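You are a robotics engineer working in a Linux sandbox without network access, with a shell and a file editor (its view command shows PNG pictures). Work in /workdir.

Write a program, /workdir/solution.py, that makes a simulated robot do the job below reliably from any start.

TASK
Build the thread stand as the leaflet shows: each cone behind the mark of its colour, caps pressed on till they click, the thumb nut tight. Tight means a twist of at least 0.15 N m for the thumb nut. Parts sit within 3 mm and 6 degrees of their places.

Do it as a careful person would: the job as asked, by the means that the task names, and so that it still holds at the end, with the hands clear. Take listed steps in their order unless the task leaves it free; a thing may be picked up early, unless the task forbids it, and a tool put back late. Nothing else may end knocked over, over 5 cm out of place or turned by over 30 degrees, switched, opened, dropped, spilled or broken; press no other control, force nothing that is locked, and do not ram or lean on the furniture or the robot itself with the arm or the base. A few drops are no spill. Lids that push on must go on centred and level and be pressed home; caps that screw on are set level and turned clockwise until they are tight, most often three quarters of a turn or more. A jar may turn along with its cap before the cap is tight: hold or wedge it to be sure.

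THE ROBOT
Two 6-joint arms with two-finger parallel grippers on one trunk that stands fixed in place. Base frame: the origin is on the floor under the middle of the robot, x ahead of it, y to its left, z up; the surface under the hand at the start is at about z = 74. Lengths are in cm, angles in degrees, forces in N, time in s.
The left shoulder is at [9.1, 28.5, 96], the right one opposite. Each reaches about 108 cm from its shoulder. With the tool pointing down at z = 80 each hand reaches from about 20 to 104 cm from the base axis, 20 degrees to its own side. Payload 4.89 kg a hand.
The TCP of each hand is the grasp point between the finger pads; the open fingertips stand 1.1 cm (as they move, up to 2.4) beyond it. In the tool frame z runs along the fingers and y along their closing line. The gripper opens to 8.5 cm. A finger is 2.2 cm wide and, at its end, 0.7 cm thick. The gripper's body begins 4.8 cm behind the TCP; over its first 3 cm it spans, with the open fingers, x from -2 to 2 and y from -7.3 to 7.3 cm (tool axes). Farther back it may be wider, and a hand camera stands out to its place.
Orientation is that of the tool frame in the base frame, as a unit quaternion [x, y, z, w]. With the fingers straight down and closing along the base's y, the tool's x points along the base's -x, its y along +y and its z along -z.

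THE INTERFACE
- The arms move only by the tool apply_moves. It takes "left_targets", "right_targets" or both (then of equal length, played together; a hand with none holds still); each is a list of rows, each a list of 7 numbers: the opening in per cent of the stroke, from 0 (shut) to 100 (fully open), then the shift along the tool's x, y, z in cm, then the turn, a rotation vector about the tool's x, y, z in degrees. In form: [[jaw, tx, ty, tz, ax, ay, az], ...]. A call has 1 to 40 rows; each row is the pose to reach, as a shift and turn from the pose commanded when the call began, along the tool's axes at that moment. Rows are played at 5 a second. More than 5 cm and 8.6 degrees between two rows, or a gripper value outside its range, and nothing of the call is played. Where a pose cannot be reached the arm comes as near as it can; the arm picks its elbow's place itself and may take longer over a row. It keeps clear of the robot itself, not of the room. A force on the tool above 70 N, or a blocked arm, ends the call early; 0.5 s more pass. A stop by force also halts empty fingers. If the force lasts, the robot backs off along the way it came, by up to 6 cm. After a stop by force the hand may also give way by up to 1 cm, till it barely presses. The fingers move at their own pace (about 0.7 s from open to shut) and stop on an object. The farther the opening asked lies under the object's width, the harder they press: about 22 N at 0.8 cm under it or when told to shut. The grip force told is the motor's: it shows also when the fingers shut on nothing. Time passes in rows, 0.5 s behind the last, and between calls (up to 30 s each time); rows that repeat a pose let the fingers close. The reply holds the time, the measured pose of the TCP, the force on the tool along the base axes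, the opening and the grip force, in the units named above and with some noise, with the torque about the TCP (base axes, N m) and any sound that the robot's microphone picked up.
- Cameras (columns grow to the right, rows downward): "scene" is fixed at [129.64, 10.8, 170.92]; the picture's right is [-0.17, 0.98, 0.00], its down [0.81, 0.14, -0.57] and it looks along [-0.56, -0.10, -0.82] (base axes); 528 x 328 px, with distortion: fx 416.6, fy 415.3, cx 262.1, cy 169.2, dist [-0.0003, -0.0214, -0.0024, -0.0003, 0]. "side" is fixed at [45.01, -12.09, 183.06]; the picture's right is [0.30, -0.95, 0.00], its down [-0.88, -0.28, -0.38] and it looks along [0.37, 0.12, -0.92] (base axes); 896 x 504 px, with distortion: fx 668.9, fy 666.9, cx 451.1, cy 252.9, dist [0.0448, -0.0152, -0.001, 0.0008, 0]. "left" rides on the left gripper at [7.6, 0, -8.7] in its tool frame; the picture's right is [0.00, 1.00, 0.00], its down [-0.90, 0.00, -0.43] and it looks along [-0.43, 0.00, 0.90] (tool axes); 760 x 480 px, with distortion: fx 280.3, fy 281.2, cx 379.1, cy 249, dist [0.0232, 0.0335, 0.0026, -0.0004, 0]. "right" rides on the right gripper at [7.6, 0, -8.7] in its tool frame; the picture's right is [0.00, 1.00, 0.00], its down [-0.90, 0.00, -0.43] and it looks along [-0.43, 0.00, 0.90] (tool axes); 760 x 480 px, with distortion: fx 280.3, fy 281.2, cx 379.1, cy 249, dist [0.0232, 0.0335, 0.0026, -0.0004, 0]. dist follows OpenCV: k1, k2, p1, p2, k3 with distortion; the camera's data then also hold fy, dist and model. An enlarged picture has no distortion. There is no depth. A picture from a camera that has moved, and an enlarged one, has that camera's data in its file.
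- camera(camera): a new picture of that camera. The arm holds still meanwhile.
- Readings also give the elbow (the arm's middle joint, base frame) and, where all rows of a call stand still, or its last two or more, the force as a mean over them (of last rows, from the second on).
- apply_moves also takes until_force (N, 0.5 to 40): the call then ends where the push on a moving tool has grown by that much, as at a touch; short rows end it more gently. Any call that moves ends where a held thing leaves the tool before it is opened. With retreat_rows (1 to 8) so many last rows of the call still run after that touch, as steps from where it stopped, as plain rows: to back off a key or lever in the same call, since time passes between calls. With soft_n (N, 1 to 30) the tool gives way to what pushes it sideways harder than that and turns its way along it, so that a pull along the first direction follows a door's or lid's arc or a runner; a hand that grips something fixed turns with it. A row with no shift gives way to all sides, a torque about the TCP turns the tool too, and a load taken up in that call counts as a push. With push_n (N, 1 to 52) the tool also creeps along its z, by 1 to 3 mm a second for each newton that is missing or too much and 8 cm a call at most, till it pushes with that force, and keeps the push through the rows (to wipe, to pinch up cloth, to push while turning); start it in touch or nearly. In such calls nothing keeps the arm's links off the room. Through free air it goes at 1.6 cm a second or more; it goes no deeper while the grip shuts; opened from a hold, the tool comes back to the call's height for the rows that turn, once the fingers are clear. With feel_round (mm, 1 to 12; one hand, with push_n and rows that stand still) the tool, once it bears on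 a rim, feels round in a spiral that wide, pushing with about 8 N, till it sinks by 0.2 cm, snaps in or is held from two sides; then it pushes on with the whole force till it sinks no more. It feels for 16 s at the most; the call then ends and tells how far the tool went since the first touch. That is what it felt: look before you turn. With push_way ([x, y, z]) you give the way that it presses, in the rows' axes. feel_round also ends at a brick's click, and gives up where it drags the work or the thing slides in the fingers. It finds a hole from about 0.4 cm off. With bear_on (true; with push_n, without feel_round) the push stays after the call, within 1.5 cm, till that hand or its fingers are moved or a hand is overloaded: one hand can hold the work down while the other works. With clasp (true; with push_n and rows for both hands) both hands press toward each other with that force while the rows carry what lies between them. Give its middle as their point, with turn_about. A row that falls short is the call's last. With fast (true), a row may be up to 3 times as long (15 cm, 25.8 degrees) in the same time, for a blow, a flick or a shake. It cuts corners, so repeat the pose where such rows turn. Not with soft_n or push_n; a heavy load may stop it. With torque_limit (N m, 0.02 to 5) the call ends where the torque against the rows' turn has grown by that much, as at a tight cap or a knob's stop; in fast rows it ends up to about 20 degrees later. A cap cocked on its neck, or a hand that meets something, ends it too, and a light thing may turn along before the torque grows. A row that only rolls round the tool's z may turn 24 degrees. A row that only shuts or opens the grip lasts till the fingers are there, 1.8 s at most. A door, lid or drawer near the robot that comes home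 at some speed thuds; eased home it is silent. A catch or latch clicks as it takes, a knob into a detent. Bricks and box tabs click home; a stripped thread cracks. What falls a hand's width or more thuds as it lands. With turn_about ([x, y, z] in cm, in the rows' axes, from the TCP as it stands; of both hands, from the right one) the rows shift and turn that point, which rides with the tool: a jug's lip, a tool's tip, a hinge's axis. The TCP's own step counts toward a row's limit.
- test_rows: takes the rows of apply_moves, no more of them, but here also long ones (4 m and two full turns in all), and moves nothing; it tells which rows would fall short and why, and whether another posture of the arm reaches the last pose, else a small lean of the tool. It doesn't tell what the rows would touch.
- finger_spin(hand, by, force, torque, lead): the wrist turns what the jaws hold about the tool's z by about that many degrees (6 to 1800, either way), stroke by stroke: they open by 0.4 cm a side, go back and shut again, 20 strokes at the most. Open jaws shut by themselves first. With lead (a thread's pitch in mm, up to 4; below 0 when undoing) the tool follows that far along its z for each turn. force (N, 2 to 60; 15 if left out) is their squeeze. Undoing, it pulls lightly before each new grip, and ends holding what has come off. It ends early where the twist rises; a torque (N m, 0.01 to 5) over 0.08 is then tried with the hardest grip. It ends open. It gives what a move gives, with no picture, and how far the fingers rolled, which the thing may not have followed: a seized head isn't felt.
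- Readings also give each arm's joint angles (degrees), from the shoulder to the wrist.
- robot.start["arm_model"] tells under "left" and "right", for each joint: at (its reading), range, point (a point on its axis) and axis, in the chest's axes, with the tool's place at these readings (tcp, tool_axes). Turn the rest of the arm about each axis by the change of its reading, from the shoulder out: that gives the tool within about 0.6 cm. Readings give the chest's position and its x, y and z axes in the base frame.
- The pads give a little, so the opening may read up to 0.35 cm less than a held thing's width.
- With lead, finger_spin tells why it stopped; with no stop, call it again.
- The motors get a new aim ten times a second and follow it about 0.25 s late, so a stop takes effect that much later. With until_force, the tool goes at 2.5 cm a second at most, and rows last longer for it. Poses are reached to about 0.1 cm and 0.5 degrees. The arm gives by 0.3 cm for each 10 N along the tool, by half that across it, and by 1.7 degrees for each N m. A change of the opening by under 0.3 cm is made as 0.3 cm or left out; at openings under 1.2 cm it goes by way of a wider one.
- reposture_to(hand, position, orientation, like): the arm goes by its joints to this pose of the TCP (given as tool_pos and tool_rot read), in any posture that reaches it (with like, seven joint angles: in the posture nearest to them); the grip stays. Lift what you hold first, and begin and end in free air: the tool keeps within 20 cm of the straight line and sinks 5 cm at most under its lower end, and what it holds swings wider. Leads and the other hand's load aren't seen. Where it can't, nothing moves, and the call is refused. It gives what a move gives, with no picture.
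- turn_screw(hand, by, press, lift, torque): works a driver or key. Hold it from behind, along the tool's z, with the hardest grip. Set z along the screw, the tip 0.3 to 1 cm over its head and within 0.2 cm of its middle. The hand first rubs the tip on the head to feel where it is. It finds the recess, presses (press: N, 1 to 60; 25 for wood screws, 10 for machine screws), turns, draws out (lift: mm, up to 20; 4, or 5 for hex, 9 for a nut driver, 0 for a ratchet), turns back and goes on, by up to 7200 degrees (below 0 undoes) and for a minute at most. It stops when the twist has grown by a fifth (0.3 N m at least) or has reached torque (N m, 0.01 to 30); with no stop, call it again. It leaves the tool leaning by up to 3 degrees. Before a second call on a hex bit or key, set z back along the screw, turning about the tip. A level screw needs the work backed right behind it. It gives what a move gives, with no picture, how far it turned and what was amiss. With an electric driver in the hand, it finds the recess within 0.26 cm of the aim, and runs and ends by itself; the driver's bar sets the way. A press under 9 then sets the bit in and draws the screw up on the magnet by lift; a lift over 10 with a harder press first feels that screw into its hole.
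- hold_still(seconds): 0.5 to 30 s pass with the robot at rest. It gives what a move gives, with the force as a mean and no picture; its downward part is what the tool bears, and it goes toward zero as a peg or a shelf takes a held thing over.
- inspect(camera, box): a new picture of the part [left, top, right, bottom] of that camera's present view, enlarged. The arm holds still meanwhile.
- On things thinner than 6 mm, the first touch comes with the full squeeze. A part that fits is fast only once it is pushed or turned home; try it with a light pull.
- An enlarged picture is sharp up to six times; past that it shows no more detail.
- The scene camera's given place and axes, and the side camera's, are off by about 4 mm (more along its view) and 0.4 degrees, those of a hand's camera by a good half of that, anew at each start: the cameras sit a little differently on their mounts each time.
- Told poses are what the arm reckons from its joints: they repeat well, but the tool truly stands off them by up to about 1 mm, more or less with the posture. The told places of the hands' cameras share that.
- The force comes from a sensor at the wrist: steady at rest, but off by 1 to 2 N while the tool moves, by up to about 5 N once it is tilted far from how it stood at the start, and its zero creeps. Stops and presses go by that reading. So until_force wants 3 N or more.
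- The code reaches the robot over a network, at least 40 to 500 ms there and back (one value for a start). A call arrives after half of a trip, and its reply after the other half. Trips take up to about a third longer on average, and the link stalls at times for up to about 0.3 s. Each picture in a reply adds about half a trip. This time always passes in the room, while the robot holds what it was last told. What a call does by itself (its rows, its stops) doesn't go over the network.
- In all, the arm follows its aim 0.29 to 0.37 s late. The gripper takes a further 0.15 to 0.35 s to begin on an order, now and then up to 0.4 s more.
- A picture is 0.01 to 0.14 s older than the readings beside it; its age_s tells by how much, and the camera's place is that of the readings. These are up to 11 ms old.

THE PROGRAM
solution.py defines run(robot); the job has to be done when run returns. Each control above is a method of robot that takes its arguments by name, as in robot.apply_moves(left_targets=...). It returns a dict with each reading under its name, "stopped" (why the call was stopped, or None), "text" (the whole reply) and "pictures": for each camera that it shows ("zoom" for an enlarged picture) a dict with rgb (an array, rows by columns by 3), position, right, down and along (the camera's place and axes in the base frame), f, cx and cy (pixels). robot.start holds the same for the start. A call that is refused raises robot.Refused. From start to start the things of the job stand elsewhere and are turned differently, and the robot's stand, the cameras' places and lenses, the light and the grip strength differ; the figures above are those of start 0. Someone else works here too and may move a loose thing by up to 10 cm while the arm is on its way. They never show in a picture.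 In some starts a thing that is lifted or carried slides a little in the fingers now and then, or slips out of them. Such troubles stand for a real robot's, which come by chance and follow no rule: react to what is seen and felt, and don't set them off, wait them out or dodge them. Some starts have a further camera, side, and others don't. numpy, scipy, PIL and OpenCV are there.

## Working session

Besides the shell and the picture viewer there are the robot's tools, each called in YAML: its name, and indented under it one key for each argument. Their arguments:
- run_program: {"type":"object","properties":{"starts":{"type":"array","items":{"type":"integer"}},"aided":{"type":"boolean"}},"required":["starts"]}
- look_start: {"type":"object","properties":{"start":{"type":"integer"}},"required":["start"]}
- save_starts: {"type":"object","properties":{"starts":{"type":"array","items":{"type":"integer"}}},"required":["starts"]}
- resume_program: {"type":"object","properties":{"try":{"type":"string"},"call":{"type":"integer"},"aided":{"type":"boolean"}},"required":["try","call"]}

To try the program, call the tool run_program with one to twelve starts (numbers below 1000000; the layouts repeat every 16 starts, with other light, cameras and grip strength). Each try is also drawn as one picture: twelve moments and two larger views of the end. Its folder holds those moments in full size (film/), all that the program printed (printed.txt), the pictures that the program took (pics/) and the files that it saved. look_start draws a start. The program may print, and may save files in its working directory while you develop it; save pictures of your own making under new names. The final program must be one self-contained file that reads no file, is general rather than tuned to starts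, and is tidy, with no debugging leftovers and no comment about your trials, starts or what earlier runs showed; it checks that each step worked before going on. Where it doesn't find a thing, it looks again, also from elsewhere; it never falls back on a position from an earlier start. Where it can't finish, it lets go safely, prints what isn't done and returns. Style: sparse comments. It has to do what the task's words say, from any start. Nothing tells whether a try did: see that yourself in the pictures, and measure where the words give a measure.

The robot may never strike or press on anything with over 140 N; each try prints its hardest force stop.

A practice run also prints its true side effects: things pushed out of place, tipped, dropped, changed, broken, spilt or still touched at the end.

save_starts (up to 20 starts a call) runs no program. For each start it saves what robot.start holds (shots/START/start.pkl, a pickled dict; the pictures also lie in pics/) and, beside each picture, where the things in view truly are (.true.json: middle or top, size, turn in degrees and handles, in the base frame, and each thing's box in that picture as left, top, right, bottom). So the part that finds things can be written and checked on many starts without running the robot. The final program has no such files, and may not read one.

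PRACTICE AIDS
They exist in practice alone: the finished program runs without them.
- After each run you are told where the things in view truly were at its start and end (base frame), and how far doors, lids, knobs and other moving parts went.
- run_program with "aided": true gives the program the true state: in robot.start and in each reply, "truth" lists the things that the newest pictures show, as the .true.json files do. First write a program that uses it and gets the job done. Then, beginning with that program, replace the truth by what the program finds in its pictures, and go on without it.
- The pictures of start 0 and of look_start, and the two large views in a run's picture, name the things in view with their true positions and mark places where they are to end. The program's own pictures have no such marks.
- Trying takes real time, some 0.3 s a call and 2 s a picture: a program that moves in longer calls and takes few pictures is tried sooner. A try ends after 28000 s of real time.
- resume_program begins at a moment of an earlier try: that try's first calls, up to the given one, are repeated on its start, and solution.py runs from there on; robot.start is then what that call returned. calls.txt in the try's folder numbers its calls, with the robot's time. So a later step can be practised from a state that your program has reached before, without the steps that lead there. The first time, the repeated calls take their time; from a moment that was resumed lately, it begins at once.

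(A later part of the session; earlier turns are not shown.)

```bash
cd /workdir && cat src/25_tumbled.py src/30_fixtures.py src/40_arm.py
```

```text
def tinted(view, name):
    """Which pixels have about the colour of a part, by their greenness, blueness and brightness."""
    red, green, blue = np.moveaxis(view.log, 2, 0)
    bright = view.log.mean(2)
    measures = np.dstack([green - (red + blue) / 2, blue - red, bright - np.median(bright)])
    low, high = np.transpose(TINTS[name])
    return np.all((low < measures) & (measures < high), 2)


def tinted_spots(view, mask, radius, low, high):
    """The places between two corners where the mask is densest over a part's width."""
    cells = Plan(view, low, high, 0.2).cells
    points = np.dstack([cells, np.full(cells.shape[:2], FLOOR + radius / 2)])
    share = cv2.GaussianBlur(view.sample(np.float32(mask), view.pixels(points)) * view.shows(points), (0, 0), 2.5 * radius)
    peaks = (share == cv2.dilate(share, np.ones((11, 11)))) & (share > 0.3)
    return points[peaks][np.argsort(-share[peaks])]


def fit_tumbled(view, mask, part):
    """Fits a round part that may lie any way; gives the weight of its edges, a mark out of 1, and the part."""
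    shape, scale = SHAPES[part.kind], view.scale(part.middle())
    ways = np.linalg.svd(unit(part.middle() - view.eye)[None])[2]

    def pose(x):
        axes = part.axes @ rotation([x[3], x[4], 0.0])
        return part.middle() + x[:3] @ ways - axes @ shape.middle, axes

    for reach in np.geomspace(min(0.3 * scale, 14.0) + 1.0, 2.5, 4).astype(int):
        outline = shape.outline(part.origin, part.axes, view.eye)
        x, found = fit_outline(view, lambda x: placed(outline, *pose(x)), np.zeros(5), [0.5, 0.3, 0.3, 5.0, 5.0], (reach, reach))
        part = Part(part.kind, *pose(x), part.colour)
    distance = cv2.distanceTransform(np.uint8(~silhouette(view, part)), cv2.DIST_L2, 3) / scale
    inside, around = (mask[zone].sum() / (zone.sum() + 1) for zone in (distance == 0, np.abs(distance - 0.3) < 0.2))
    match = min(inside / 0.6, 1.0) * max(1.0 - 2.0 * around, 0.1) * (part.bottom() > TABLE - 0.7)
    return len(outline) * max(found - 0.35, 0.0) * match, found * match, part


def likely_poses(view, kind, colour, spot, ground):
    """The ways that a round part seen at about this spot may lie."""
    shape, guesses = SHAPES[kind], []
    shifts = shape.radius * grid((0.56, 0.08), (0.56, 0.08), (0, 1))
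    blur = round(0.035 * shape.radius * view.scale(spot) + 0.4, 1)
    for tilt in shape.tilts:
        for azimuth in np.arange(0.0, 360.0, 15.0 if 25 < tilt < 155 else 45.0 if tilt % 180 else 360.0):
            axes = yawed(azimuth) @ rotation([0.0, tilt, 0.0])
            middle = spot + (ground + shape.depth(axes) - spot[2]) * (view.eye - spot) / (view.eye - spot)[2]
            origins = middle + shifts - axes @ shape.middle
            outline = shape.outline(middle - axes @ shape.middle, axes, view.eye)
            scores = edge_scores(view, outline, origins, axes, blur)
            guesses.append((scores.max() / len(outline) ** 0.7, Part(kind, origins[scores.argmax()], axes, colour)))
    return [part for _, part in sorted(guesses, key=lambda guess: -guess[0])[:12]]


# ---------------------------------------------------------------- stand, mast and guide

def path(corners, height=0.0, density=4.0, sign=0):
    points = [at(corner, height) for corner in corners]
    return np.vstack([line(a, b, max(4, int(density * apart(a, b))), sign) for a, b in zip(points, points[1:])])


def mirrored(half):
    """An outline that is the same on both sides of its x axis."""
    return np.vstack([half, half * [1, -1, 1, -1, 1, 1, 1]])


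# The stand's origin is on its deck in the middle of the pins, x points away from the marks.
MARKS = np.vstack([path([(-4.15, y - 1.95), (-3.2, y - 1.95), (-3.2, y + 1.95), (-4.15, y + 1.95)], 0.0, 8) for y in PIN_PLACES])
STAND = np.vstack([MARKS, mirrored(path([(-3.5, 15.5), (6.5, 15.5)], -0.2, 3))])
REAR = np.vstack([mirrored(path([(2.0, 15.5), (7.5, 15.5), (7.5, 2.0)], -0.1, 2)),
                  placed(square(1.2, SOCKET_TOP - DECK, 5), [SOCKET_BEHIND, 0.0, 0.0])])
SOCKET = np.vstack([square(1.2), square(0.62, sign=-1)])

# The guide's origin is under the middle of its hub, x points away from its bar.
HUB = np.vstack([square(1.1, 1.4), square(0.42, 1.4, 6, -1)])
BAR = mirrored(path([(-1.3, 0.7), (-5.3, 0.7), (-5.3, 13.0), (-6.7, 13.0), (-6.7, 0.0)], 1.2, 2))
DOTS = np.vstack([placed(ring(0.45, 1.2, 10), [-6.0, y, 0.0]) for y in PIN_PLACES])
GUIDE = np.vstack([HUB, BAR, DOTS])
GUIDE_MIDDLE = np.vstack([HUB, mirrored(path([(-1.3, 0.7), (-5.3, 0.7), (-5.3, 2.5)], 1.2, 5))])
GUIDE_NECK = np.vstack([square(1.08, 1.4), square(0.42, 1.4, 8), line((-0.42, -0.4, 0.0), (-0.42, 0.4, 0.0), 16),
                        mirrored(path([(-1.3, 0.7), (-5.0, 0.7)], 1.25, 6))])

# The top of the standing mast, bare and with the guide on it; the origin is the top of the stud.
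STUD = np.vstack([ring(0.22, 0.0, 24), ring(0.3, -0.08, 24)])
TENON = np.vstack([STUD, square(0.4, -1.3), square(0.58, -2.7)])
CROWN = np.vstack([STUD, square(0.42, -1.3), square(1.08, -1.3, 16)])

# The lying mast's origin is the middle of its foot, x points to its stud.
MAST = mirrored(np.vstack([path([(0.0, 0.6), (17.0, 0.6)], 0.6, 2), path([(0.0, 0.0), (0.0, 0.6)], 0.6, 14),
                           path([(17.0, 0.6), (17.0, 0.4), (18.4, 0.4), (18.4, 0.0)], 0.4, 8),
                           path([(18.5, 0.25), (19.6, 0.25)], 0.0, 8)]))

# Held, the mast's z points to its stud and its x to the camera.
MAST_FACE = mirrored(np.vstack([line((0.6, 0.6, 1.3), (0.6, 0.6, 10.5), 24), line((0.6, 0.6, 0.1), (0.6, 0.6, 1.3), 12),
                                line((0.6, 0.0, 0.0), (0.6, 0.5, 0.0), 10), line((0.6, 0.6, 15.0), (0.6, 0.6, 17.0), 8),
                                line((0.6, 0.0, 17.0), (0.6, 0.55, 17.0), 8)]))
MAST_BLANK = np.vstack([line((0.6, -0.35, z), (0.6, 0.35, z), 8) for z in np.arange(0.4, 3.5, 0.1)])


class Frame:
    """A part that is not round: its edges as seen in the hand, and how it is gripped."""

    def __init__(self, edges, pivot, width, opening):
        self.edges, self.pivot, self.width, self.opening, self.swivel = edges, np.array(pivot), width, opening, 9.0

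    def outline(self, *_):
        return self.edges


GRIPS = dict(SHAPES, mast=Frame(MAST_FACE, (0.25, 0.0, 12.8), 1.2, 2.1),
             guide=Frame(GUIDE_NECK, (0.0, 0.0, 1.0), 2.2, 3.6))


def fit_held(view, arm, margin=None):
    """Fits how a part sits between the pads: it can slide along them and swivel about the closing line.

    Such a slide is believed only if it fits better by the margin; without a margin, the pose is just refined.
    """
    held, grip, mast = arm.held, GRIPS[arm.held.kind], arm.held.kind == "mast"
    axes = arm.axes @ held.axes
    pivot = arm.point(held.origin) + axes @ grip.pivot
    ways = np.array([np.cross(arm.axes[:, 1], axes[:, 2]), arm.axes[:, 1], axes[:, 2]])

    def pose(x):
        turned = rotation(x[..., 3:] @ ways) @ axes
        return pivot + x[..., :3] @ ways - turned @ grip.pivot, turned

    def visible(x):
        outline = grip.outline(*pose(x), view.eye)
        return outline[~arm.covers(view.eye, placed(outline, *pose(x))[:, :3])]

    def fit(guesses, spread):
        blur = 0.025 * view.scale(pivot) + 0.3
        scores = edge_scores(view, visible(np.zeros(6)), *pose(guesses), blur)
        if mast:
            scores -= edge_scores(view, MAST_BLANK, *pose(guesses), blur)
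        start = guesses[scores.argmax()]
        outline = visible(start)
        return fit_outline(view, lambda x: placed(outline, *pose(x)), start, spread, (3, 2) if mast else (8, 5, 3, 2))

    none, across, along = (0, 1), (0.1, 0.05), (0.7, 0.05)
    if margin is None:
        fits = [fit(grid(none, (0.1, 0.02), none, none, (1.5, 0.05), none), [0.02, 0.05, 0.02, 0.2, 0.1, 0.2])]
    elif mast:
        fits = [fit(grid(none, across, none, none, none, none), [0.02, 0.05, 0.05, 0.2, 0.1, 0.2]),
                fit(grid(none, across, (0.7, 0.1), none, (grip.swivel, 0.25), none) - [0, 0, 0.5, 0, 0, 0],
                    [0.02, 0.05, 0.1, 0.2, 0.3, 0.2])]
    else:
        fits = [fit(grid(along, across, none, none, none, none), [0.2, 0.05, 0.05, 0.3, 0.5, 0.3]),
                fit(grid(along, across, (0.4, 0.2), none, (grip.swivel, 3.0), none) - [0, 0, 0.2, 0, 0, 0],
                    [0.2, 0.05, 0.2, 0.3, 0.3 + 0.2 * grip.swivel, 0.3])]
    x, found = fits[-1] if fits[-1][1] > fits[0][1] + (margin or 0.0) else fits[0]
    note("held", held.kind, fits[-1][0], x, fits[-1][1] - fits[0][1], found)
    return arm.local(Part(held.kind, *pose(x), held.colour)), found


def fit_level(view, outline, origin, yaw, spread=(0.3, 0.3, 0.05, 1.0), reaches=(6, 4, 3, 2)):
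    x, found = fit_outline(view, lambda x: placed(outline, x[:3], yawed(x[3])), np.r_[origin, yaw], spread, reaches)
    return x[:3], x[3], found


def find_level(view, outline, level, low, high, yaws, pitch=0.15):
    """Looks for a thing whose origin is at a known level; gives its place, its turn and how well it fits."""
    height = level + np.median(outline[:, 2])
    vote, xy, yaw = Plan(view, low, high, pitch).search(outline, height, yaws)
    origin, yaw, found = fit_level(view, outline, at(xy, level), yaw)
    return origin, yaw, (vote + found) / 2


def find_pin(view, guess):
    """The top of a chamfered pin near a guess."""
    outline = np.vstack([ring(0.3, -0.1, 24), ring(0.2, 0.0, 16)])
    _, xy, _ = Plan(view, guess - 1.25, guess + 1.25, 0.025).search(np.vstack([ring(0.3), ring(0.2)]), guess[2] - 0.05, [0.0])
    return fit_outline(view, lambda x: placed(outline, x), at(xy, guess[2]), [0.05, 0.05, 0.01], (3, 2, 2))


def find_near(view, outline, guess, yaw, spans, spread):
    """Looks for a thing of known turn around a guess; gives its place, its turn and the share of it that was found."""
    shifts = grid(*spans)
    blur = 0.4 * spans[0][1] * view.scale(guess) + 0.6
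    scores = edge_scores(view, placed(outline, np.zeros(3), yawed(yaw)), guess + shifts, np.eye(3), blur)
    return fit_level(view, outline, guess + shifts[scores.argmax()], yaw, spread)


def find_stud(outline, yaw, view, guess):
    top, _, found = find_near(view, outline, guess, yaw, ((1.2, 0.03), (1.2, 0.03), (0, 1)), (0.05, 0.05, 0.02, 0.5))
    return top, found


def find_seated(view, kind, seat):
    """Where a round part is that should be at or a little above its seat."""
    outline = SHAPES[kind].outline(seat, np.eye(3), view.eye)
    origin, _, found = find_near(view, outline, seat + 0.4 * UP, 0.0, ((0.5, 0.05), (0.5, 0.05), (0.8, 0.1)),
                                 (0.1, 0.1, 0.2, 0.01))
    return origin, found


# ---------------------------------------------------------------- arms

def attitude(heading, lean):
    """Tool axes with the camera on the side of the heading and the fingers leaning that way."""
    return yawed(heading) @ rotation([0.0, -lean, 0.0]) @ np.diag([1.0, -1.0, -1.0])


def angles(axes):
    heading = np.degrees(np.arctan2(axes[0, 1], -axes[1, 1]))
    return heading, np.degrees(np.arctan2(axes[:, 2] @ yawed(heading)[:, 0], -axes[2, 2]))


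def fingertip(gap):
    """How far the fingertips stand beyond the TCP."""
    return np.sqrt(5.715 ** 2 - (gap / 2 - 0.6) ** 2) - 3.298


def corner(gap, lean=LEAN):
    """The pads' lowest corner in the tool frame."""
    return np.array([-1.1 * np.sign(lean), 0.0, fingertip(gap)])


def pad_outline(gap):
    tip, rows = fingertip(gap), []
    for side in (1, -1):
        face = gap / 2 + 0.04
        inner, outer = side * (face + 0.14), side * (face + 0.65)
        rows += [line((1.1, inner, tip - 3.6), (1.1, inner, tip - 0.7), 16, -side),
                 line((1.1, outer, tip - 3.6), (1.1, outer, tip - 1.5), 12, side),
                 line((1.1, inner, tip - 3.75), (1.1, outer, tip - 3.75), 16, side),
                 line((1.0, inner, tip - 0.23), (1.0, outer, tip - 0.23), 12),
                 line((0.5, side * face, tip), (-0.5, side * face, tip), 8),
                 line((-1.1, side * face, tip - 3.4), (-1.1, side * face, tip - 0.8), 16)]
    return np.vstack(rows)


def hand_balls(gap):
    """Balls (x, y, z, radius) in the tool frame that cover the hand."""
    tip, half = fingertip(gap), gap / 2
    shut = 1 - gap / STROKE
    knuckle = (half + 2.5, tip - 5.1)
    links = [((half + 0.35, tip - 0.3), (half + 0.35, tip - 3.5), 0.75, 0.4),
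             ((half + 0.9, tip - 1.7), (half + 1.1, tip - 4.0), 0.4, 0.55),
             ((half + 0.9, tip - 4.3), knuckle, 0.8, 0.65),
             (knuckle, (6.2 - 0.7 * shut, -8.7 + 2.35 * shut), 0.8, 0.65),
             ((half + 0.75, tip - 4.45), (1.3, -7.75), 1.35, 0.65)]
    balls = [(x * wide, side * y, z, radius) for start, end, wide, radius in links
             for y, z in np.linspace(start, end, 6) for x in (-1, 0, 1) for side in (-1, 1)]
    balls += [(0, y, -8.2, 2.2) for y in (-2, 0, 2)] + [(0, 0, z, 4.3) for z in np.arange(-11.5, -27, -3)]
    return np.array(balls + [(8.3, 0, -10.2, 2.6)])


class Arm:
    def __init__(self, robot, side):
        self.robot, self.side = robot, side
        self.outward = 1 if side == "left" else -1
        start = robot.start
        self.root = np.array(start["chest position"]) + start["arm_model"][side]["point"][0]
        self.read(start)
        self.opening = STROKE
        self.mount = np.zeros(6)
        self.held, self.route = None, []
        self.heard = ""
        picture = start["pictures"][side]
        self.lens = dict(picture, position=(picture["position"] - self.pos) @ self.axes,
                         **{name: picture[name] @ self.axes for name in ("right", "down", "along")})

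    def read(self, reply):
        self.reply = reply
        self.pos = np.array(reply[self.side + "_tool_pos"], float)
        self.axes = Rotation.from_quat(reply[self.side + "_tool_rot"]).as_matrix()
        self.gap = reply[self.side + "_finger_gap"]
        self.force = np.array(reply.get(self.side + "_mean force", reply[self.side + "_ft_force"]))

    def twist(self, spot):
        """The torque on the resting tool about the upright through a spot, in N m."""
        self.read(self.robot.hold_still(seconds=0.5))
        return self.reply[self.side + "_wrist_torque"][2] + np.cross(self.pos - spot, self.force)[2] / 100.0

    def holds(self):
        return self.held is not None and self.gap > GRIPS[self.held.kind].width - 0.6

    def level(self):
        """The height of the held part's underside."""
        return self.point(self.held.origin)[2]

    def point(self, local):
        return self.pos + self.axes @ local

    def local(self, part):
        return Part(part.kind, (part.origin - self.pos) @ self.axes, self.axes.T @ part.axes, part.colour)

    def covers(self, eye, points):
        """Which points the pads hide from an eye."""
        rays = points[:, None] + np.linspace(0.0, 5.0, 26)[:, None] * unit(eye - points)[:, None]
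        x, y, z = np.moveaxis((rays - self.pos) @ self.axes, -1, 0)
        return np.any((np.abs(x) < 1.1) & (np.abs(np.abs(y) - self.gap / 2 - 0.7) < 0.65) & (z < fingertip(self.gap)), 1)

    def hides(self, eye, points):
        """Whether the fingers hide any of some far points from an eye."""
        balls = hand_balls(self.gap)[:-7]
        centres = self.pos + balls[:, :3] @ self.axes.T - eye
        return np.any(np.linalg.norm(np.cross(centres[:, None], unit(points - eye)), axis=2) < 0.6 * balls[:, 3:])

    def reaches(self, pos, axes):
        """Whether the pose is in reach, with the wrist wound the way that it always is in this job."""
        bearing, stretch, roll = self.posture(pos, axes)
        return stretch > 1.2 and roll > 3.0 and 3.0 < self.outward * (self.wound(pos, axes) - bearing) < 300.0

    def wrist(self, pos, axes):
        """The arm's bearing, the middle of its wrist, and the end of its forearm."""
        middle = pos - 24.2 * axes[:, 2]
        x, y, _ = middle - self.root
        bearing = np.degrees(np.arctan2(y, x) + self.outward * np.arcsin(min(1.0, 13.4 / np.hypot(x, y))))
        return bearing, middle, middle - 10.0 * unit(np.cross(axes[:, 2], yawed(bearing)[:, 1]))

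    def posture(self, pos, axes):
        """The arm's bearing, the room left to its full stretch, and the room left to its last joint's stop."""
        bearing, middle, end = self.wrist(pos, axes)
        x, y, _ = (end - middle) @ axes
        ahead, _, up = (end - self.root) @ yawed(bearing)
        return bearing, 81.7 - np.hypot(ahead, up), (self.outward * np.degrees(np.arctan2(y, x)) + 210.0) % 360.0 - 35.0

    def wrist_balls(self, pos, axes):
        bearing, middle, end = self.wrist(pos, axes)
        side = self.outward * yawed(bearing)[:, 1]
        return np.array([[*middle, 6.0]] + [[*(end + step * side), 7.5] for step in (0.0, 7.0, 14.0)])

    def wound(self, pos, axes):
        """The heading, counted the way round that the wrist can turn."""
        bearing = self.posture(pos, axes)[0]
        return bearing + self.outward * ((self.outward * (angles(axes)[0] - bearing) + 30.0) % 360.0 - 30.0)

    def leg(self, start, end, pace):
        (pos0, axes0), (pos1, axes1) = start, end
        first = np.array([self.wound(pos0, axes0), angles(axes0)[1]])
        last = np.array([self.wound(pos1, axes1), angles(axes1)[1]])
        twist0, twist1 = (Rotation.from_matrix(attitude(*a).T @ axes).as_rotvec(degrees=True)
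                          for a, axes in ((first, axes0), (last, axes1)))
        turn = np.linalg.norm(last - first) + np.linalg.norm(twist1 - twist0)
        count = int(max(np.linalg.norm(pos1 - pos0) / pace, turn / 8.0)) + 1
        return [(pos0 + t * (pos1 - pos0), attitude(*(first + t * (last - first))) @ rotation(twist0 + t * (twist1 - twist0)))
                for t in np.arange(1, count + 1) / count]

    def send(self, rows, **options):
        rows = [[100.0 * gap / STROKE] + [float(v) for v in row] for gap, *row in rows]
        self.read(self.robot.apply_moves(**{self.side + "_targets": rows}, **options))
        self.heard += " ".join(line for line in self.reply["text"].splitlines() if line.startswith("heard"))
        return self.reply["stopped"]

    def row(self, pos, axes, origin):
        turn = Rotation.from_matrix(origin[1].T @ axes).as_rotvec(degrees=True)
        return [self.opening, *((pos - origin[0]) @ origin[1]), *turn]

    def follow(self, *stations, pace=4.0, **options):
        """Moves through poses (position, axes); tells why it stopped short, if it did."""
        origin = (self.pos, self.axes)
        path = [pose for start, end in zip((origin,) + stations, stations) for pose in self.leg(start, end, pace)]
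        while path:
            rows = list(itertools.takewhile(lambda row: np.linalg.norm(row[4:]) < 170,
                                            (self.row(*pose, origin) for pose in path[:39])))
            origin, path = path[len(rows) - 1], path[len(rows):]
            stopped = self.send(rows + rows[-1:], **options)
            if stopped:
                return stopped
        return None

    def askew(self, axes):
        return np.degrees(Rotation.from_matrix(self.axes.T @ axes).magnitude())

    def detour(self, start, end):
        """Stations nearer to the shoulder, if a wide turn between two poses would pass out of reach."""
        poses = self.leg(start, end, np.inf)
        spare = min(self.posture(*pose)[1] for pose in poses)
        if len(poses) < 6 or spare > 0.5:
            return []
        back = (3.0 - 1.2 * spare) * unit(at((start[0] + end[0]) / 2 - self.root, 0.0))
        return [(start[0] - back, start[1]), (end[0] - back, end[1])]

    def move(self, *stations, pace=4.0):
        stations = tuple(pose for start, end in zip(((self.pos, self.axes),) + stations, stations)
                         for pose in self.detour(start, end) + [end])
        for _ in range(2):
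            stopped = self.follow(*stations, pace=pace)
            if stopped:
                raise Setback(f"the {self.side} arm was stopped: {stopped}")
            if np.linalg.norm(self.pos - stations[-1][0]) < 0.6 and self.askew(stations[-1][1]) < 3.0:
                return
            stations = stations[-1:]
        raise Setback(f"the {self.side} arm did not get to its place")

    def convey(self, pos, axes):
        """Moves with the held part, and keeps the station in mind for the way back."""
        self.move((pos, axes), pace=3.0)
        self.route.append((pos, axes))

    def swing(self, spot, degrees):
        """Turns the hand about the upright through a spot."""
        turns = [yawed(turn) for turn in np.linspace(0.0, degrees, int(abs(degrees) / 7.5) + 2)[1:]]
        self.send([self.row(spot + turn @ (self.pos - spot), turn @ self.axes, (self.pos, self.axes)) for turn in turns],
                  torque_limit=0.6)

    def settle(self, local, goal, axes, within=0.058):
        """Brings a point that rides with the tool as exactly over a goal as the arm's 1 mm steps allow."""
        for _ in range(5):
            askew = self.askew(axes) > 0.55
            miss = np.abs(self.point(local) - goal)
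            if not askew and miss[:2].max() < within and miss[2] < 0.25:
                break
            aim = axes if askew else self.axes
            self.move((goal - aim @ local, aim), pace=2.0)

    def probe(self, shift, force, pace=0.5):
        """A straight move that ends at a touch; tells whether it did."""
        return self.follow((self.pos + shift, self.axes), pace=pace, until_force=force) is not None

    def nudge(self, shift):
        """Shifts the aim, whether or not the tool can follow."""
        return self.send([[self.opening, *(shift @ self.axes * min(k / 3, 1.0)), 0, 0, 0] for k in range(1, 6)])

    def grip(self, gap):
        self.opening = float(np.clip(gap, 0.0, STROKE))
        self.send([[self.opening, 0, 0, 0, 0, 0, 0]] * 2)

    def take(self, part, widest=0.0):
        """Shuts the fingers on a part; tells whether they hold it."""
        grip, opening = GRIPS[part.kind], self.opening
        self.grip(grip.width - 1.0 if part.kind in SHAPES else 0.0)
        if not grip.width - 0.35 < self.gap < max(grip.width, widest) + 0.35:
            self.grip(opening)
            return False
        self.held, self.route = self.local(part), [(self.pos, self.axes)]
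        self.held.origin[1] = 0.0
        return True

    def look(self, points=None, margin=1.0):
        """A picture from the hand, enlarged around these points if there are any."""
        if points is None:
            return View(self.robot.camera(camera=self.side)["pictures"][self.side], self.mount)
        lens = View(self.lens, self.mount)
        local = (np.atleast_2d(points) - self.pos) @ self.axes
        uv = lens.pixels(local)
        size = np.array(lens.rgb.shape[1::-1], float)
        share = np.clip(np.max((np.ptp(uv, axis=0) + 2 * margin * lens.scale(local.mean(0))) / size), 1 / 6, 0.95)
        low = np.clip((uv.min(0) + uv.max(0) - share * size) / 2, 0, (1 - share) * size)
        box = [int(v) for v in np.r_[low, low + share * size]]
        return View(self.robot.inspect(camera=self.side, box=box)["pictures"]["zoom"], self.mount)

    def calibrate(self):
        """Measures how the camera truly sits, from the open fingers in its picture."""
        pads = pad_outline(STROKE)
        view = self.look(placed(pads, self.pos, self.axes)[:, :3], 0.8)
        shifts = grid(*[(0.8, 0.08)] * 3)
        shift = shifts[edge_scores(view, pads, self.pos + shifts, self.axes).argmax()]
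        x, found = fit_outline(view, lambda x: placed(pads, self.pos + x[:3], rotation(x[3:]) @ self.axes),
                               np.r_[shift, 0, 0, 0], [0.3] * 3 + [0.15] * 3, (6, 4, 3, 2))
        if found > 0.6:
            back = rotation(-x[3:])
            eye = self.pos + back @ (view.eye - self.pos - x[:3])
            self.mount = np.r_[(eye - view.eye) @ view.axes, -x[3:] @ view.axes]
        return found > 0.6
```

```bash
cd /workdir && sed -n 1,300p src/50_job.py
```

```text
# ---------------------------------------------------------------- the job

def room(points, columns):
    """How far each point is from the nearest of some upright columns (x, y, radius, top)."""
    x, y, radius, top = np.array(columns, float).T
    points = points[..., None, :]
    beside = np.hypot(points[..., 0] - x, points[..., 1] - y) - radius
    return np.hypot(np.maximum(beside, 0), np.maximum(points[..., 2] - top, 0)).min(-1)


def gripping(spot, heading, width, lean=LEAN):
    """The pose that has the pads' lowest corner at a spot."""
    axes = attitude(heading, lean)
    return spot - axes @ corner(width, lean), axes


def raised(pose, rise):
    return pose[0] + rise * UP, pose[1]


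def grasp(part, turn, lean):
    """The pose that grips a round part however it lies; the turn and the lean count in the part's own frame."""
    shape, axes = SHAPES[part.kind], part.axes @ attitude(turn, lean)
    tip = part.origin + (shape.grip_height + 1.15) * part.axes[:, 2] + 0.7 * axes[:, 2]
    lowest = tip[2] - np.abs(axes[2, :2]) @ [1.1, shape.width / 2 + 0.5]
    return tip - fingertip(shape.width) * axes[:, 2] + max(part.bottom() + 0.2 - lowest, 0.0) * UP, axes


def laying(held, spot, axes):
    """The pose with these axes in which a held part rests on a spot."""
    return spot + SHAPES[held.kind].depth(axes @ held.axes) * UP - axes @ held.middle(), axes


class Bench:
    """What is known of the table, and the ways of looking at it."""

    def __init__(self, robot):
        self.robot = robot
        self.arms = self.left, self.right = Arm(robot, "left"), Arm(robot, "right")
        self.origin = self.yaw = self.colours = self.stud = None
        self.loose, self.vacated, self.fallen = [], [], []
        self.stacks = [[] for _ in PIN_PLACES]
        self.uprights = [(SOCKET_BEHIND, 0.0, 1.7, SOCKET_TOP)] + [(0.0, y, 0.3, PIN_TOP) for y in PIN_PLACES]
        self.safe_height = CLEAR
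        self.homes = {}
        self.retries = 0

    def on_stand(self, x, y, z):
        return at(self.origin + yawed(self.yaw) @ [x, y, 0.0], z)

    def off_stand(self, points):
        return (points - self.origin) @ yawed(self.yaw)

    def ground(self, points):
        """The level of the deck or the table under some points."""
        x, y, _ = self.off_stand(points).T
        return np.where((np.abs(x - 1.6) < 6.2) & (np.abs(y) < 15.8), DECK, TABLE)

    def stacked(self):
        return [Part(kind, self.on_stand(0, y, SEATS[kind])) for y, stack in zip(PIN_PLACES, self.stacks) for kind in stack]

    def fixed_columns(self):
        return ([(*self.on_stand(x, y, 0)[:2], radius, top) for x, y, radius, top in self.uprights]
                + [column for part in self.stacked() for column in part.columns()])

    def columns(self):
        return self.fixed_columns() + [column for part in self.loose for column in part.columns()]

    def clearance(self, pose, gap, spot):
        """The room around the hand, leaving out what stands at the spot where it works."""
        balls = hand_balls(gap)
        others = [column for column in self.columns() if apart(column, spot) > 1.0]
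        return np.min(room(pose[0] + balls[:, :3] @ pose[1].T, others) - balls[:, 3])

    def approach(self, arm, kind, origin):
        """The best heading to hold a round part at this place, with a mark for it; None if there is none."""
        shape, options = SHAPES[kind], []
        for heading in np.arange(-180.0, 180.0, 4.0):
            pose = gripping(origin + shape.grip_height * UP, heading, shape.width)
            above = raised(pose, self.safe_height - origin[2])
            if arm.reaches(*pose) and arm.reaches(*above):
                bearing, stretch, _ = arm.posture(*above)
                clearance = self.clearance(pose, shape.opening, origin)
                if clearance > 0.1:
                    winding = abs(arm.wound(*pose) - bearing - (18.0 + 15.0 * self.retries) * arm.outward)
                    options.append((min(clearance, 1.2) + 0.1 * min(stretch, 5.0) - 0.01 * min(winding, 130.0), heading))
        return max(options, default=None)

    def rise(self, arm, height=None):
        """Lifts the hand straight up till the fingers and what they hold are above a height."""
        height = height or self.safe_height
        lowest = arm.point(corner(arm.gap, angles(arm.axes)[1]))[2]
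        if arm.held:
            lowest = min(lowest, arm.level())
        if lowest < height - 0.3:
            arm.move((arm.pos + (height - lowest) * UP, arm.axes), pace=2.0)

    def park(self, arm):
        home = np.array([54.0, 48.0 * arm.outward, 104.0])
        if np.linalg.norm(arm.pos - home) > 2.0:
            self.rise(arm)
            arm.move((home, attitude(35.0 * arm.outward, 15.0)))

    def call(self, arm):
        self.park(self.right if arm is self.left else self.left)
        self.rise(arm)

    def overlook(self, arm, middle, half, turn=15.0, aside=0.0):
        """An enlarged picture of a part of the table, from well above it."""
        self.call(arm)
        arm.opening = STROKE
        eye = at(middle, max(TABLE + 20.0 + 1.1 * half[0], self.safe_height + 13.0))
        for back in np.arange(aside, 40.0, 2.0):
            axes = attitude(arm.posture(eye, attitude(0, 0))[0] + turn * arm.outward, 15.0 + back)
            pos = eye - back * at(unit((eye - arm.root)[:2]), 0) - axes @ arm.lens["position"]
            if arm.reaches(pos, axes):
                break
        arm.move((pos, axes))
        return arm.look([at(middle, FLOOR) + [x * half[0], y * half[1], 0] for x in (-1, 1) for y in (-1, 1)], 2.0)

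    def in_sight(self, arm, view, part):
        """Whether the picture shows a part whole, not hidden by the fingers or the stand."""
        shape = SHAPES[part.kind]
        points = part.origin + np.vstack([ring(*row, 6)[:, :3] for row in shape.profile])
        return view.shows(points).all() and not arm.hides(view.eye, points) and not self.behind_stand(view, part)

    def behind_stand(self, view, part):
        top = part.origin + SHAPES[part.kind].height * UP
        return (room(np.linspace(top, view.eye, 60), self.fixed_columns()).min() == 0
                or self.ground(part.origin) == DECK or self.at_leaflet(part.origin))

    def at_leaflet(self, point):
        x, y, _ = self.off_stand(point)
        return x > 7.5 and abs(y) < 15.5 or x > 9.0 and abs(y) < 25.0

    def notice(self, arm, view, middle, half):
        """Brings the list of loose parts up to date from a picture."""
        seen = [part for part in find_parts(view, middle[:2] - half, middle[:2] + half)
                if not self.behind_stand(view, part)]
        self.loose = seen + [part for part in self.loose
                             if not any(apart(part.origin, new.origin) < 2.0 for new in seen)
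                             and not (np.all(np.abs(part.origin - middle)[:2] < np.array(half) - 0.5)
                                      and self.in_sight(arm, view, part))]

    def scan(self, arm, middle, half=(11.5, 11.5), turn=15.0):
        self.notice(arm, self.overlook(arm, middle, half, turn), middle, half)

    def locate_stand(self):
        for arm, y in ((self.right, -6.0), (self.left, 8.0), (self.right, -20.0)):
            middle = np.array([84.0, y, DECK])
            view = self.overlook(arm, middle, (14.0, 26.0))
            origin, yaw, quality = find_level(view, STAND, DECK, middle - [16, 34, 0],
                                              middle + [24, 34, 0], np.arange(-20.0, 20.5))
            self.origin, self.yaw = origin, yaw
            self.colours = [colour_name(view.colour(self.on_stand(-3.75, y, DECK) + ring(0.3)[:, :3])) for y in PIN_PLACES]
            if quality > 0.45 and set(self.colours) == set(HUES):
                return
        raise GiveUp("the stand with its four marks was not found")

    def check_stand(self, arm):
        """Makes sure, by the rear of its deck, that nobody has moved the stand."""
        shifts = grid((11.0, 0.2), (11.0, 0.2), (0, 1))
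        scores = edge_scores(arm.look(), REAR, self.origin + shifts, yawed(self.yaw), 1.5)
        distance = np.linalg.norm(shifts, axis=1)
        note("stand", scores[distance > 1.0].max() / scores[distance < 0.5].max(), shifts[scores.argmax()])
        if scores[distance > 1.0].max() > (1.15 + 0.1 * self.retries) * scores[distance < 0.5].max():
            raise Setback("the stand has been moved")

    def survey(self, turn=15.0):
        for arm in (self.right, self.left):
            self.scan(arm, self.on_stand(-9.0, 33.0 * arm.outward, FLOOR), (17.0, 19.0), turn)


class Rescuer(Bench):
    """Finds round parts that have fallen or cannot be taken in the usual way, and stands them at free places."""

    def seek(self, kind, colour, near, dismissed):
        """Looks for one more part of a kind than is known, the nearest places first."""
        known = self.loose + self.stacked() + dismissed
        marks = [self.on_stand(-3.8, y, DECK - 0.1) + grid((0.7, 0.7), (2.1, 2.1), (0.3, 0.3)) @ yawed(-self.yaw)
                 for y in PIN_PLACES]
        on_pins = [Part(kind, self.on_stand(0, y, SEATS[kind] + 0.3), colour=colour) for y in PIN_PLACES if kind != "nut"]
        tiles = [self.on_stand(x, y, FLOOR) for x in (-15.0, 1.0) for y in (-32.0, 0.0, 32.0)]

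        def look(middle, half, aside):
            arm = self.left if self.off_stand(middle)[1] > 10.0 else self.right
            view = self.overlook(arm, middle, half, aside=aside)
            mask = tinted(view, colour or kind) & ~view.covered(marks)
            for part in known:
                if part.kind != "cup" or part in self.loose:
                    mask &= ~silhouette(view, part)
            return arm, (view, mask)

        def fits(picture, spot, ground):
            return [fit_tumbled(*picture, part) for part in likely_poses(picture[0], kind, colour, spot, ground)]

        for middle in [near] + sorted(tiles, key=lambda tile: apart(tile, near)):
            arm, wide = look(middle, (12.0, 18.0), 0.0)
            spots = [spot for spot in tinted_spots(*wide, SHAPES[kind].radius, middle - [14, 22, 0], middle + [14, 22, 0])
                     if not arm.hides(wide[0].eye, spot) and not self.at_leaflet(spot)]
            finds = [max(fits(wide, spot, self.ground(spot) + 0.3), key=lambda fit: fit[0]) for spot in spots[:10]]
            finds += [fit_tumbled(*wide, part) for part in on_pins]
            for _, mark, part in sorted(finds, key=lambda fit: -fit[1])[:3]:
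                note("seek", kind, mark, part.middle(), part.axes[:, 2])
                if mark > 0.35 and all(np.linalg.norm(part.middle() - other.middle()) > 1.0 for other in known):
                    _, close = look(part.middle(), (5.0, 5.0), 10.0)
                    _, again, part = max(fits(close, part.middle(), part.bottom()) + [fit_tumbled(*close, part)],
                                         key=lambda fit: fit[0] + fit_tumbled(*wide, fit[2])[0])
                    note("near", kind, again, part.middle(), part.axes[:, 2], part.bottom())
                    borne = part.bottom() < DECK + 1.0 or room(part.middle(), self.columns()) < SHAPES[kind].radius + 0.5
                    if borne and again > 0.3 and mark + again > 0.85:
                        return self.grounded(part, close[0].eye)
        return None

    def grounded(self, part, eye):
        """Shifts a part along the line of sight till it rests on the ground, if it nearly does."""
        ray, gap = part.middle() - eye, self.ground(part.middle()) + 0.3 - part.bottom()
        return Part(part.kind, part.origin + ray * gap / ray[2], part.axes, part.colour) if abs(gap) < 1.2 else part

    def high(self, pose):
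        return at(pose[0], self.safe_height + 8.0), pose[1]

    def ease(self, arm, pose, gap, spot):
        """A mark for a pose in which the hand works at a spot; None if it is out of reach or too tight."""
        _, closing, fingers = pose[1].T
        sideways = np.cross(fingers, unit(pose[0] - arm.root))[2]
        if (fingers[2] > -0.1 or abs(closing[2]) > 0.37 or abs(sideways) > 0.85
                or not (arm.reaches(*pose) and arm.reaches(*self.high(pose)))):
            return None
        balls = hand_balls(gap)
        balls[:, :3] = pose[0] + balls[:, :3] @ pose[1].T
        centres, radii = np.hsplit(np.vstack([balls, arm.wrist_balls(*pose)]), [3])
        rims = TABLE + np.clip(0.4 * (np.hypot(*(centres - spot)[:, :2].T) - 4.5), 0.0, 2.0)
        above = centres[:, 2] + 0.3 - np.maximum(self.ground(centres), rims)
        beside = room(centres, [column for column in self.columns() if apart(column, spot) > 1.0])
        clearance = np.min(np.minimum(above, beside) - radii[:, 0])
        mark = min(clearance, 0.8) + 0.03 * min(arm.posture(*pose)[1], 10.0) - 2.0 * abs(closing[2])
        return mark if clearance > 0.05 else None

    def regrasp(self, part, gap, tried):
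        """Plans how to take a part and lay it down as upright as can be: (arm, turn, lean, place, tool axes there)."""
        shape, grips = SHAPES[part.kind], {}
        for arm, lean, turn in itertools.product(self.arms, range(-170, 181, 10), range(0, 360, 10)):
            pose = grasp(part, turn, lean)
            mark = self.ease(arm, pose, gap, part.middle())
            if mark is not None and all(np.trace(axes.T @ pose[1]) < 2.8 for axes in tried):
                held = Part(part.kind, (part.origin - pose[0]) @ pose[1], pose[1].T @ part.axes)
                grips.setdefault((arm, lean), []).append((mark, turn, held))
        spots = sorted(self.vacated, key=lambda spot: -room(spot, self.columns()))[:6]
        for tilt in [*np.arange(0.0, shape.tipping - 5.0, 10.0), 95.0, 180.0]:
            plans = []
            for (arm, lean), options in grips.items():
                mark, turn, held = max(options, key=lambda option: option[0])
                for spot, heading in itertools.product(spots, range(0, 360, 15)):
                    axes = attitude(heading, lean - np.sign(lean) * tilt)
                    ease = self.ease(arm, laying(held, spot, axes), gap, spot)
                    if ease is not None and room(spot, self.columns()) > shape.radius + 1.0:
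                        toward = (axes @ held.axes[:, 2]) @ unit(arm.root - spot) if tilt > 90.0 else 0.0
                        plans.append((2.0 * mark + ease + toward - 0.003 * abs(lean - 40), arm, turn, lean, spot, axes))
            if plans:
                return max(plans, key=lambda plan: plan[0])[1:]
        return None

    def stand_up(self, part, tried):
        """Takes a part as it lies and sets it down elsewhere; gives its likely place then, or None if no grip suits."""
        shape = SHAPES[part.kind]
        gap = max(shape.opening, 2 * shape.radius + 1.1)
        plan = self.regrasp(part, gap, tried)
        if not plan:
            return None
        arm, turn, lean, spot, axes = plan
        note("regrasp", arm.side, turn, lean, angles(grasp(part, turn, lean)[1]), spot, angles(axes))
        self.call(arm)
        arm.opening = gap
        pose, hover = grasp(part, turn, lean), shape.depth(part.axes) + 2.0
        tried.append(pose[1])
        arm.move(self.high(pose))
        if arm.probe(raised(pose, hover)[0] - arm.pos, 4.0):
            return part.middle()
        view = arm.look(part.middle(), max(shape.radius, shape.height / 2) + 2.0)
        _, mark, seen = fit_tumbled(view, tinted(view, part.colour or part.kind), part)
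        note("hover", mark, seen.middle() - part.middle(), seen.axes[:, 2], seen.bottom())
        if mark > 0.25 and np.linalg.norm(seen.middle() - part.middle()) < 1.5:
            part, pose = seen, grasp(seen, turn, lean)
        way = unit(UP - pose[1][2, 1] * pose[1][:, 1])
        arm.settle(np.zeros(3), pose[0] + hover * way, pose[1], 0.1)
        arm.probe(pose[0] - arm.pos, 4.0)
        if arm.pos[2] > pose[0][2] + 1.2 or not arm.take(part, 2 * shape.radius):
            return part.middle()
        tried.clear()
        pose = laying(arm.held, spot, axes)
        arm.move(self.high((arm.pos, arm.axes)), pace=2.0)
        arm.move(self.high(pose), pace=3.0)
        arm.probe(raised(pose, -0.8)[0] - arm.pos, 3.0)
        if arm.pos[2] > pose[0][2] + 2.0:
            raise Setback(f"there is no room to set the {part.kind} down")
        arm.held = None
        arm.grip(gap + 0.6)
        arm.move(self.high((arm.pos, arm.axes)), pace=2.0)
        return spot
```

```bash
cd /workdir && sed -n 301,530p src/50_job.py
```

```text
    def make_room(self, part):
        """Moves a standing part away from the side of a fallen one."""
        others = sorted(self.loose, key=lambda other: apart(other.origin, part.middle()))
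        for other in [other for other in others if apart(other.origin, part.middle()) < 11.0]:
            self.loose = [item for item in others if item is not other] + [part]
            spot = self.stand_up(other, [])
            self.loose[-1] = other
            if spot is not None:
                other.origin = at(spot, other.origin[2])
                return
        raise Setback(f"there is no way to grip the {part.kind} as it lies")

    def retrieve(self, kind, colour, near, stuck=False):
        """Gets one more part of a kind to stand upright and free; one that is stuck is moved in any case."""
        tried, dismissed = [], []
        for _ in range(8):
            part = self.seek(kind, colour, near, dismissed)
            if part is None:
                break
            if (not stuck and part.axes[2, 2] > 0.99 and part.bottom() < FLOOR + 0.6
                    and any(self.approach(arm, kind, at(part.origin, FLOOR)) for arm in self.arms)):
                self.loose.append(Part(kind, at(part.origin, FLOOR), colour=colour))
                return
            near, stuck = self.stand_up(part, tried), False
            if near is None:
                self.make_room(part)
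                near = part.middle()
            if len(tried) == 3:
                tried, dismissed = [], dismissed + [part]
        raise Setback(f"no {kind} could be found and stood up")


class Builder(Rescuer):
    def choose(self, kind, colour, seat):
        """The part to fetch, the arm for it and its heading, and the arm that can set the part in its seat."""
        placers = {arm: self.approach(arm, kind, seat) for arm in self.arms}
        options = []
        for part, picker, placer in itertools.product(self.loose, self.arms, self.arms):
            if part.kind == kind and part.colour == colour and placers[placer]:
                pick = self.approach(picker, kind, part.origin)
                if pick:
                    side = picker.outward * (part.origin[1] + seat[1] - 2 * self.origin[1])
                    options.append((pick[0] + placers[placer][0] + 0.05 * side + 10.0 * (picker is placer),
                                    part, picker, pick[1], placer))
        return max(options, key=lambda option: option[0])[1:] if options else None

    def fetch(self, kind, colour, seat):
        """Gets a part into a hand that can set it in its seat, and gives that arm."""
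        looked, surveyed, misses = None, False, 0
        for _ in range(14):
            choice = self.choose(kind, colour, seat)
            if not choice and not surveyed:
                surveyed = True
                self.survey(35.0)
                continue
            if not choice or misses == 2:
                stuck = [choice[0]] if choice else [part for part in self.loose if (part.kind, part.colour) == (kind, colour)]
                self.loose, misses = [part for part in self.loose if part not in stuck[:1]], 0
                self.retrieve(kind, colour, stuck[0].origin if stuck else seat, bool(stuck))
                continue
            part, picker, heading, placer = choice
            if looked is None or looked[0] is not picker or apart(looked[1], part.origin) > 3.0:
                self.scan(picker, part.origin)
                looked = picker, part.origin
            elif not self.pick(picker, part, heading):
                looked, misses = None, misses + 1
            elif picker is placer:
                return picker
            else:
                self.hand_over(picker, placer)
        raise Setback(f"no {kind} could be picked up")

    def pick(self, arm, part, heading):
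        shape = SHAPES[part.kind]
        pose = gripping(part.origin + shape.grip_height * UP, heading, shape.width)
        arm.opening = shape.opening
        arm.move(raised(pose, self.safe_height - part.origin[2]))
        if arm.probe(raised(pose, shape.height + 1.5 - shape.grip_height)[0] - arm.pos, 4.0):
            return False
        view = arm.look(part.origin + UP * [[0.0], [shape.height]], shape.radius + 1.5)
        seen = [new for new in find_parts(view, part.origin - 4.5, part.origin + 4.5)
                if (new.kind, new.colour) == (part.kind, part.colour) and apart(new.origin, part.origin) < 1.5]
        if not seen or collar_up(view, seen[0]):
            self.loose.remove(part)
            self.scan(arm, part.origin)
            return False
        part.origin, _ = fit_part(view, part.kind, seen[0].origin, (0.2, 0.2, 0.3), (8, 5, 3, 2))
        part.origin[2] = np.clip(part.origin[2], TABLE, FLOOR)
        spot = part.origin + shape.grip_height * UP
        arm.settle(corner(shape.width), at(spot, part.origin[2] + shape.height + 1.0), pose[1], 0.08)
        if arm.probe(spot - arm.point(corner(shape.width)), 4.0) or not arm.take(part):
            return False
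        self.loose.remove(part)
        self.vacated.append(part.origin)
        self.rise(arm)
        return True

    def release(self, arm):
        opening = GRIPS[arm.held.kind].opening
        arm.held = None
        arm.grip(opening)
        self.rise(arm)

    def upright(self, arm, heading):
        """Tool axes with this heading that make the held part stand upright."""
        axis = arm.held.axes[:, 2]
        return attitude(heading, np.degrees(np.arctan2(axis[0], -axis[2])))

    def carry(self, arm, goal, axes):
        """Takes the held part, at a safe height and not across the pins, till its origin is over a goal."""
        self.rise(arm)
        way = [goal]
        start, end = self.off_stand(arm.point(arm.held.origin)), self.off_stand(goal)
        if arm.held.kind in SHAPES and abs(start[1] - end[1]) > 8.0:
            way[:0] = [self.on_stand(LANE, y, 0.0) for y in (np.clip(start[1], -19.0, 19.0), np.clip(end[1], -19.0, 19.0))
                       if abs(end[1]) < 19.0 or start[1] * end[1] < 0]
        bearings = np.array([arm.posture(point, axes)[0] for point in way])
        turns = [yawed(turn) @ axes for turn in bearings - bearings[-1]]
        height = max(goal[2], self.safe_height)
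        arm.move(*[(at(point, height) - turn @ arm.held.origin, turn) for point, turn in zip(way, turns)], pace=3.0)
        if not arm.holds():
            raise Setback("a part slipped out of the fingers")

    def set_down(self, arm, spot):
        held = arm.held
        self.carry(arm, spot, self.upright(arm, self.approach(arm, held.kind, spot)[1]))
        arm.probe(spot - 0.6 * UP - arm.point(held.origin), 3.0)
        self.loose.append(Part(held.kind, spot, colour=held.colour))
        self.release(arm)

    def hand_over(self, arm, other):
        """Sets the held part down at a free place that the other arm reaches."""
        kind, options = arm.held.kind, []
        for spot in self.vacated:
            ways = [self.approach(a, kind, spot) for a in (arm, other)]
            if all(ways) and room(spot, self.columns()) > 4.5:
                options.append((ways[0][0] + ways[1][0], spot))
        if not options:
            raise Setback(f"there is no free place to hand over a {kind}")
        self.set_down(arm, max(options, key=lambda option: option[0])[1])

    def sight(self, arm, top, heading, back, finder, attempt):
        """Looks past the held part at the pin or stud that it goes on; gives its top, or None if that isn't seen."""
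        self.carry(arm, top - (back + 0.4 * (attempt % 3)) * yawed(heading)[:, 0], self.upright(arm, heading))
        origin, axes = arm.point(arm.held.origin), arm.axes @ arm.held.axes
        outline = placed(GRIPS[arm.held.kind].outline(origin, axes, arm.point(arm.lens["position"])), origin, axes)
        view = arm.look(np.vstack([top + ring(1.2)[:, :3], outline[:, :3]]), 0.7)
        held, share = fit_held(view, arm, MARGINS[attempt % 2])
        seen, found = finder(view, top)
        note("sight", held.origin - arm.held.origin, np.degrees(np.arctan2(held.axes[0, 2], -held.axes[2, 2])), share, seen, found, apart(seen, top))
        if found < 0.65 or apart(seen, top) > 0.3:
            self.check_stand(arm)
        if share < 0.25 or found < 0.25 + 0.25 * min(apart(seen, top), 1.0):
            return None
        arm.held = held
        return seen

    def enter(self, arm, sight, mouth, heading, depth):
        """Aims the held part by sight and pushes it on lightly, till it has gone some way past the mouth."""
        taken = arm.held
        for attempt, shift in enumerate(((0, 0), (0, 0), (0.12, 0), (-0.12, 0), (0, 0.12), (0, -0.12))):
            arm.held = taken
            seen = sight(attempt)
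            if seen is not None:
                aim = seen + yawed(heading) @ at(shift, 0.0)
                arm.settle(arm.held.origin, aim + 0.6 * UP, self.upright(arm, heading))
                arm.heard = ""
                arm.probe(-(depth + 0.85) * UP, 9.0 if depth > 0.5 else 5.0, 0.25)
                note("entered", attempt, arm.point(arm.held.origin) - seen)
                if arm.level() < mouth[2] - depth:
                    return aim
        raise Setback(f"the {arm.held.kind} did not go on")

    def lower(self, arm, seat, within):
        """Slides the held part down to its seat; tells whether it got there."""
        for force in (5.0, 9.0, 14.0):
            arm.probe(seat - 0.4 * UP - arm.point(arm.held.origin), force)
            note("seated", arm.held.kind, arm.point(arm.held.origin) - seat)
            if arm.level() < seat[2] + within:
                return True
            if not arm.holds():
                break
        return False

    def sits(self, arm, kind, seat, within=0.4):
        """Whether a picture shows the part in its seat."""
        shape = SHAPES[kind]
        origin, found = find_seated(arm.look(seat + UP * [[0.0], [shape.height]], shape.radius + 1.0), kind, seat)
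        note("sits", kind, origin - seat, found)
        return found > 0.3 and origin[2] < seat[2] + within

    def press_home(self, arm):
        """Pushes the held cap down, easing any sideways load, till it clicks."""
        rest, pushed = arm.force, np.zeros(3)
        for _ in range(12):
            load = arm.force - rest
            if "snap" in arm.heard or load[2] > 52.0:
                break
            step = at(np.clip(0.012 * load[:2], -0.1, 0.1), -0.45)
            if arm.nudge(step):
                return "snap" in arm.heard
            pushed += step
        arm.nudge(-pushed * np.clip((arm.force - rest)[2] / 15.0 / max(-pushed[2], 0.1), 0.0, 1.0))
        return "snap" in arm.heard

    def thread_on(self, kind, index):
        seat = self.on_stand(0, PIN_PLACES[index], SEATS[kind])
        arm = self.fetch(kind, self.colours[index] if kind == "cone" else None, seat)
        heading = self.approach(arm, kind, seat)[1]
        top, back = at(seat, PIN_TOP), 1.3 * SHAPES[kind].radius + 0.7 + 0.2 * SHAPES[kind].height
        sight = functools.partial(self.sight, arm, top, heading, back, find_pin)
        seat = at(self.enter(arm, sight, top, heading, 0.55), seat[2])
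        felt = self.lower(arm, seat, 0.7 if kind == "cap" else 0.4)
        if kind == "cap":
            felt = self.press_home(arm)
            note("click", felt, arm.point(arm.held.origin) - seat)
        self.release(arm)
        if not self.sits(arm, kind, seat) and not felt:
            raise GiveUp(f"a {kind} did not get down to its seat")
        self.stacks[index].append(kind)
```

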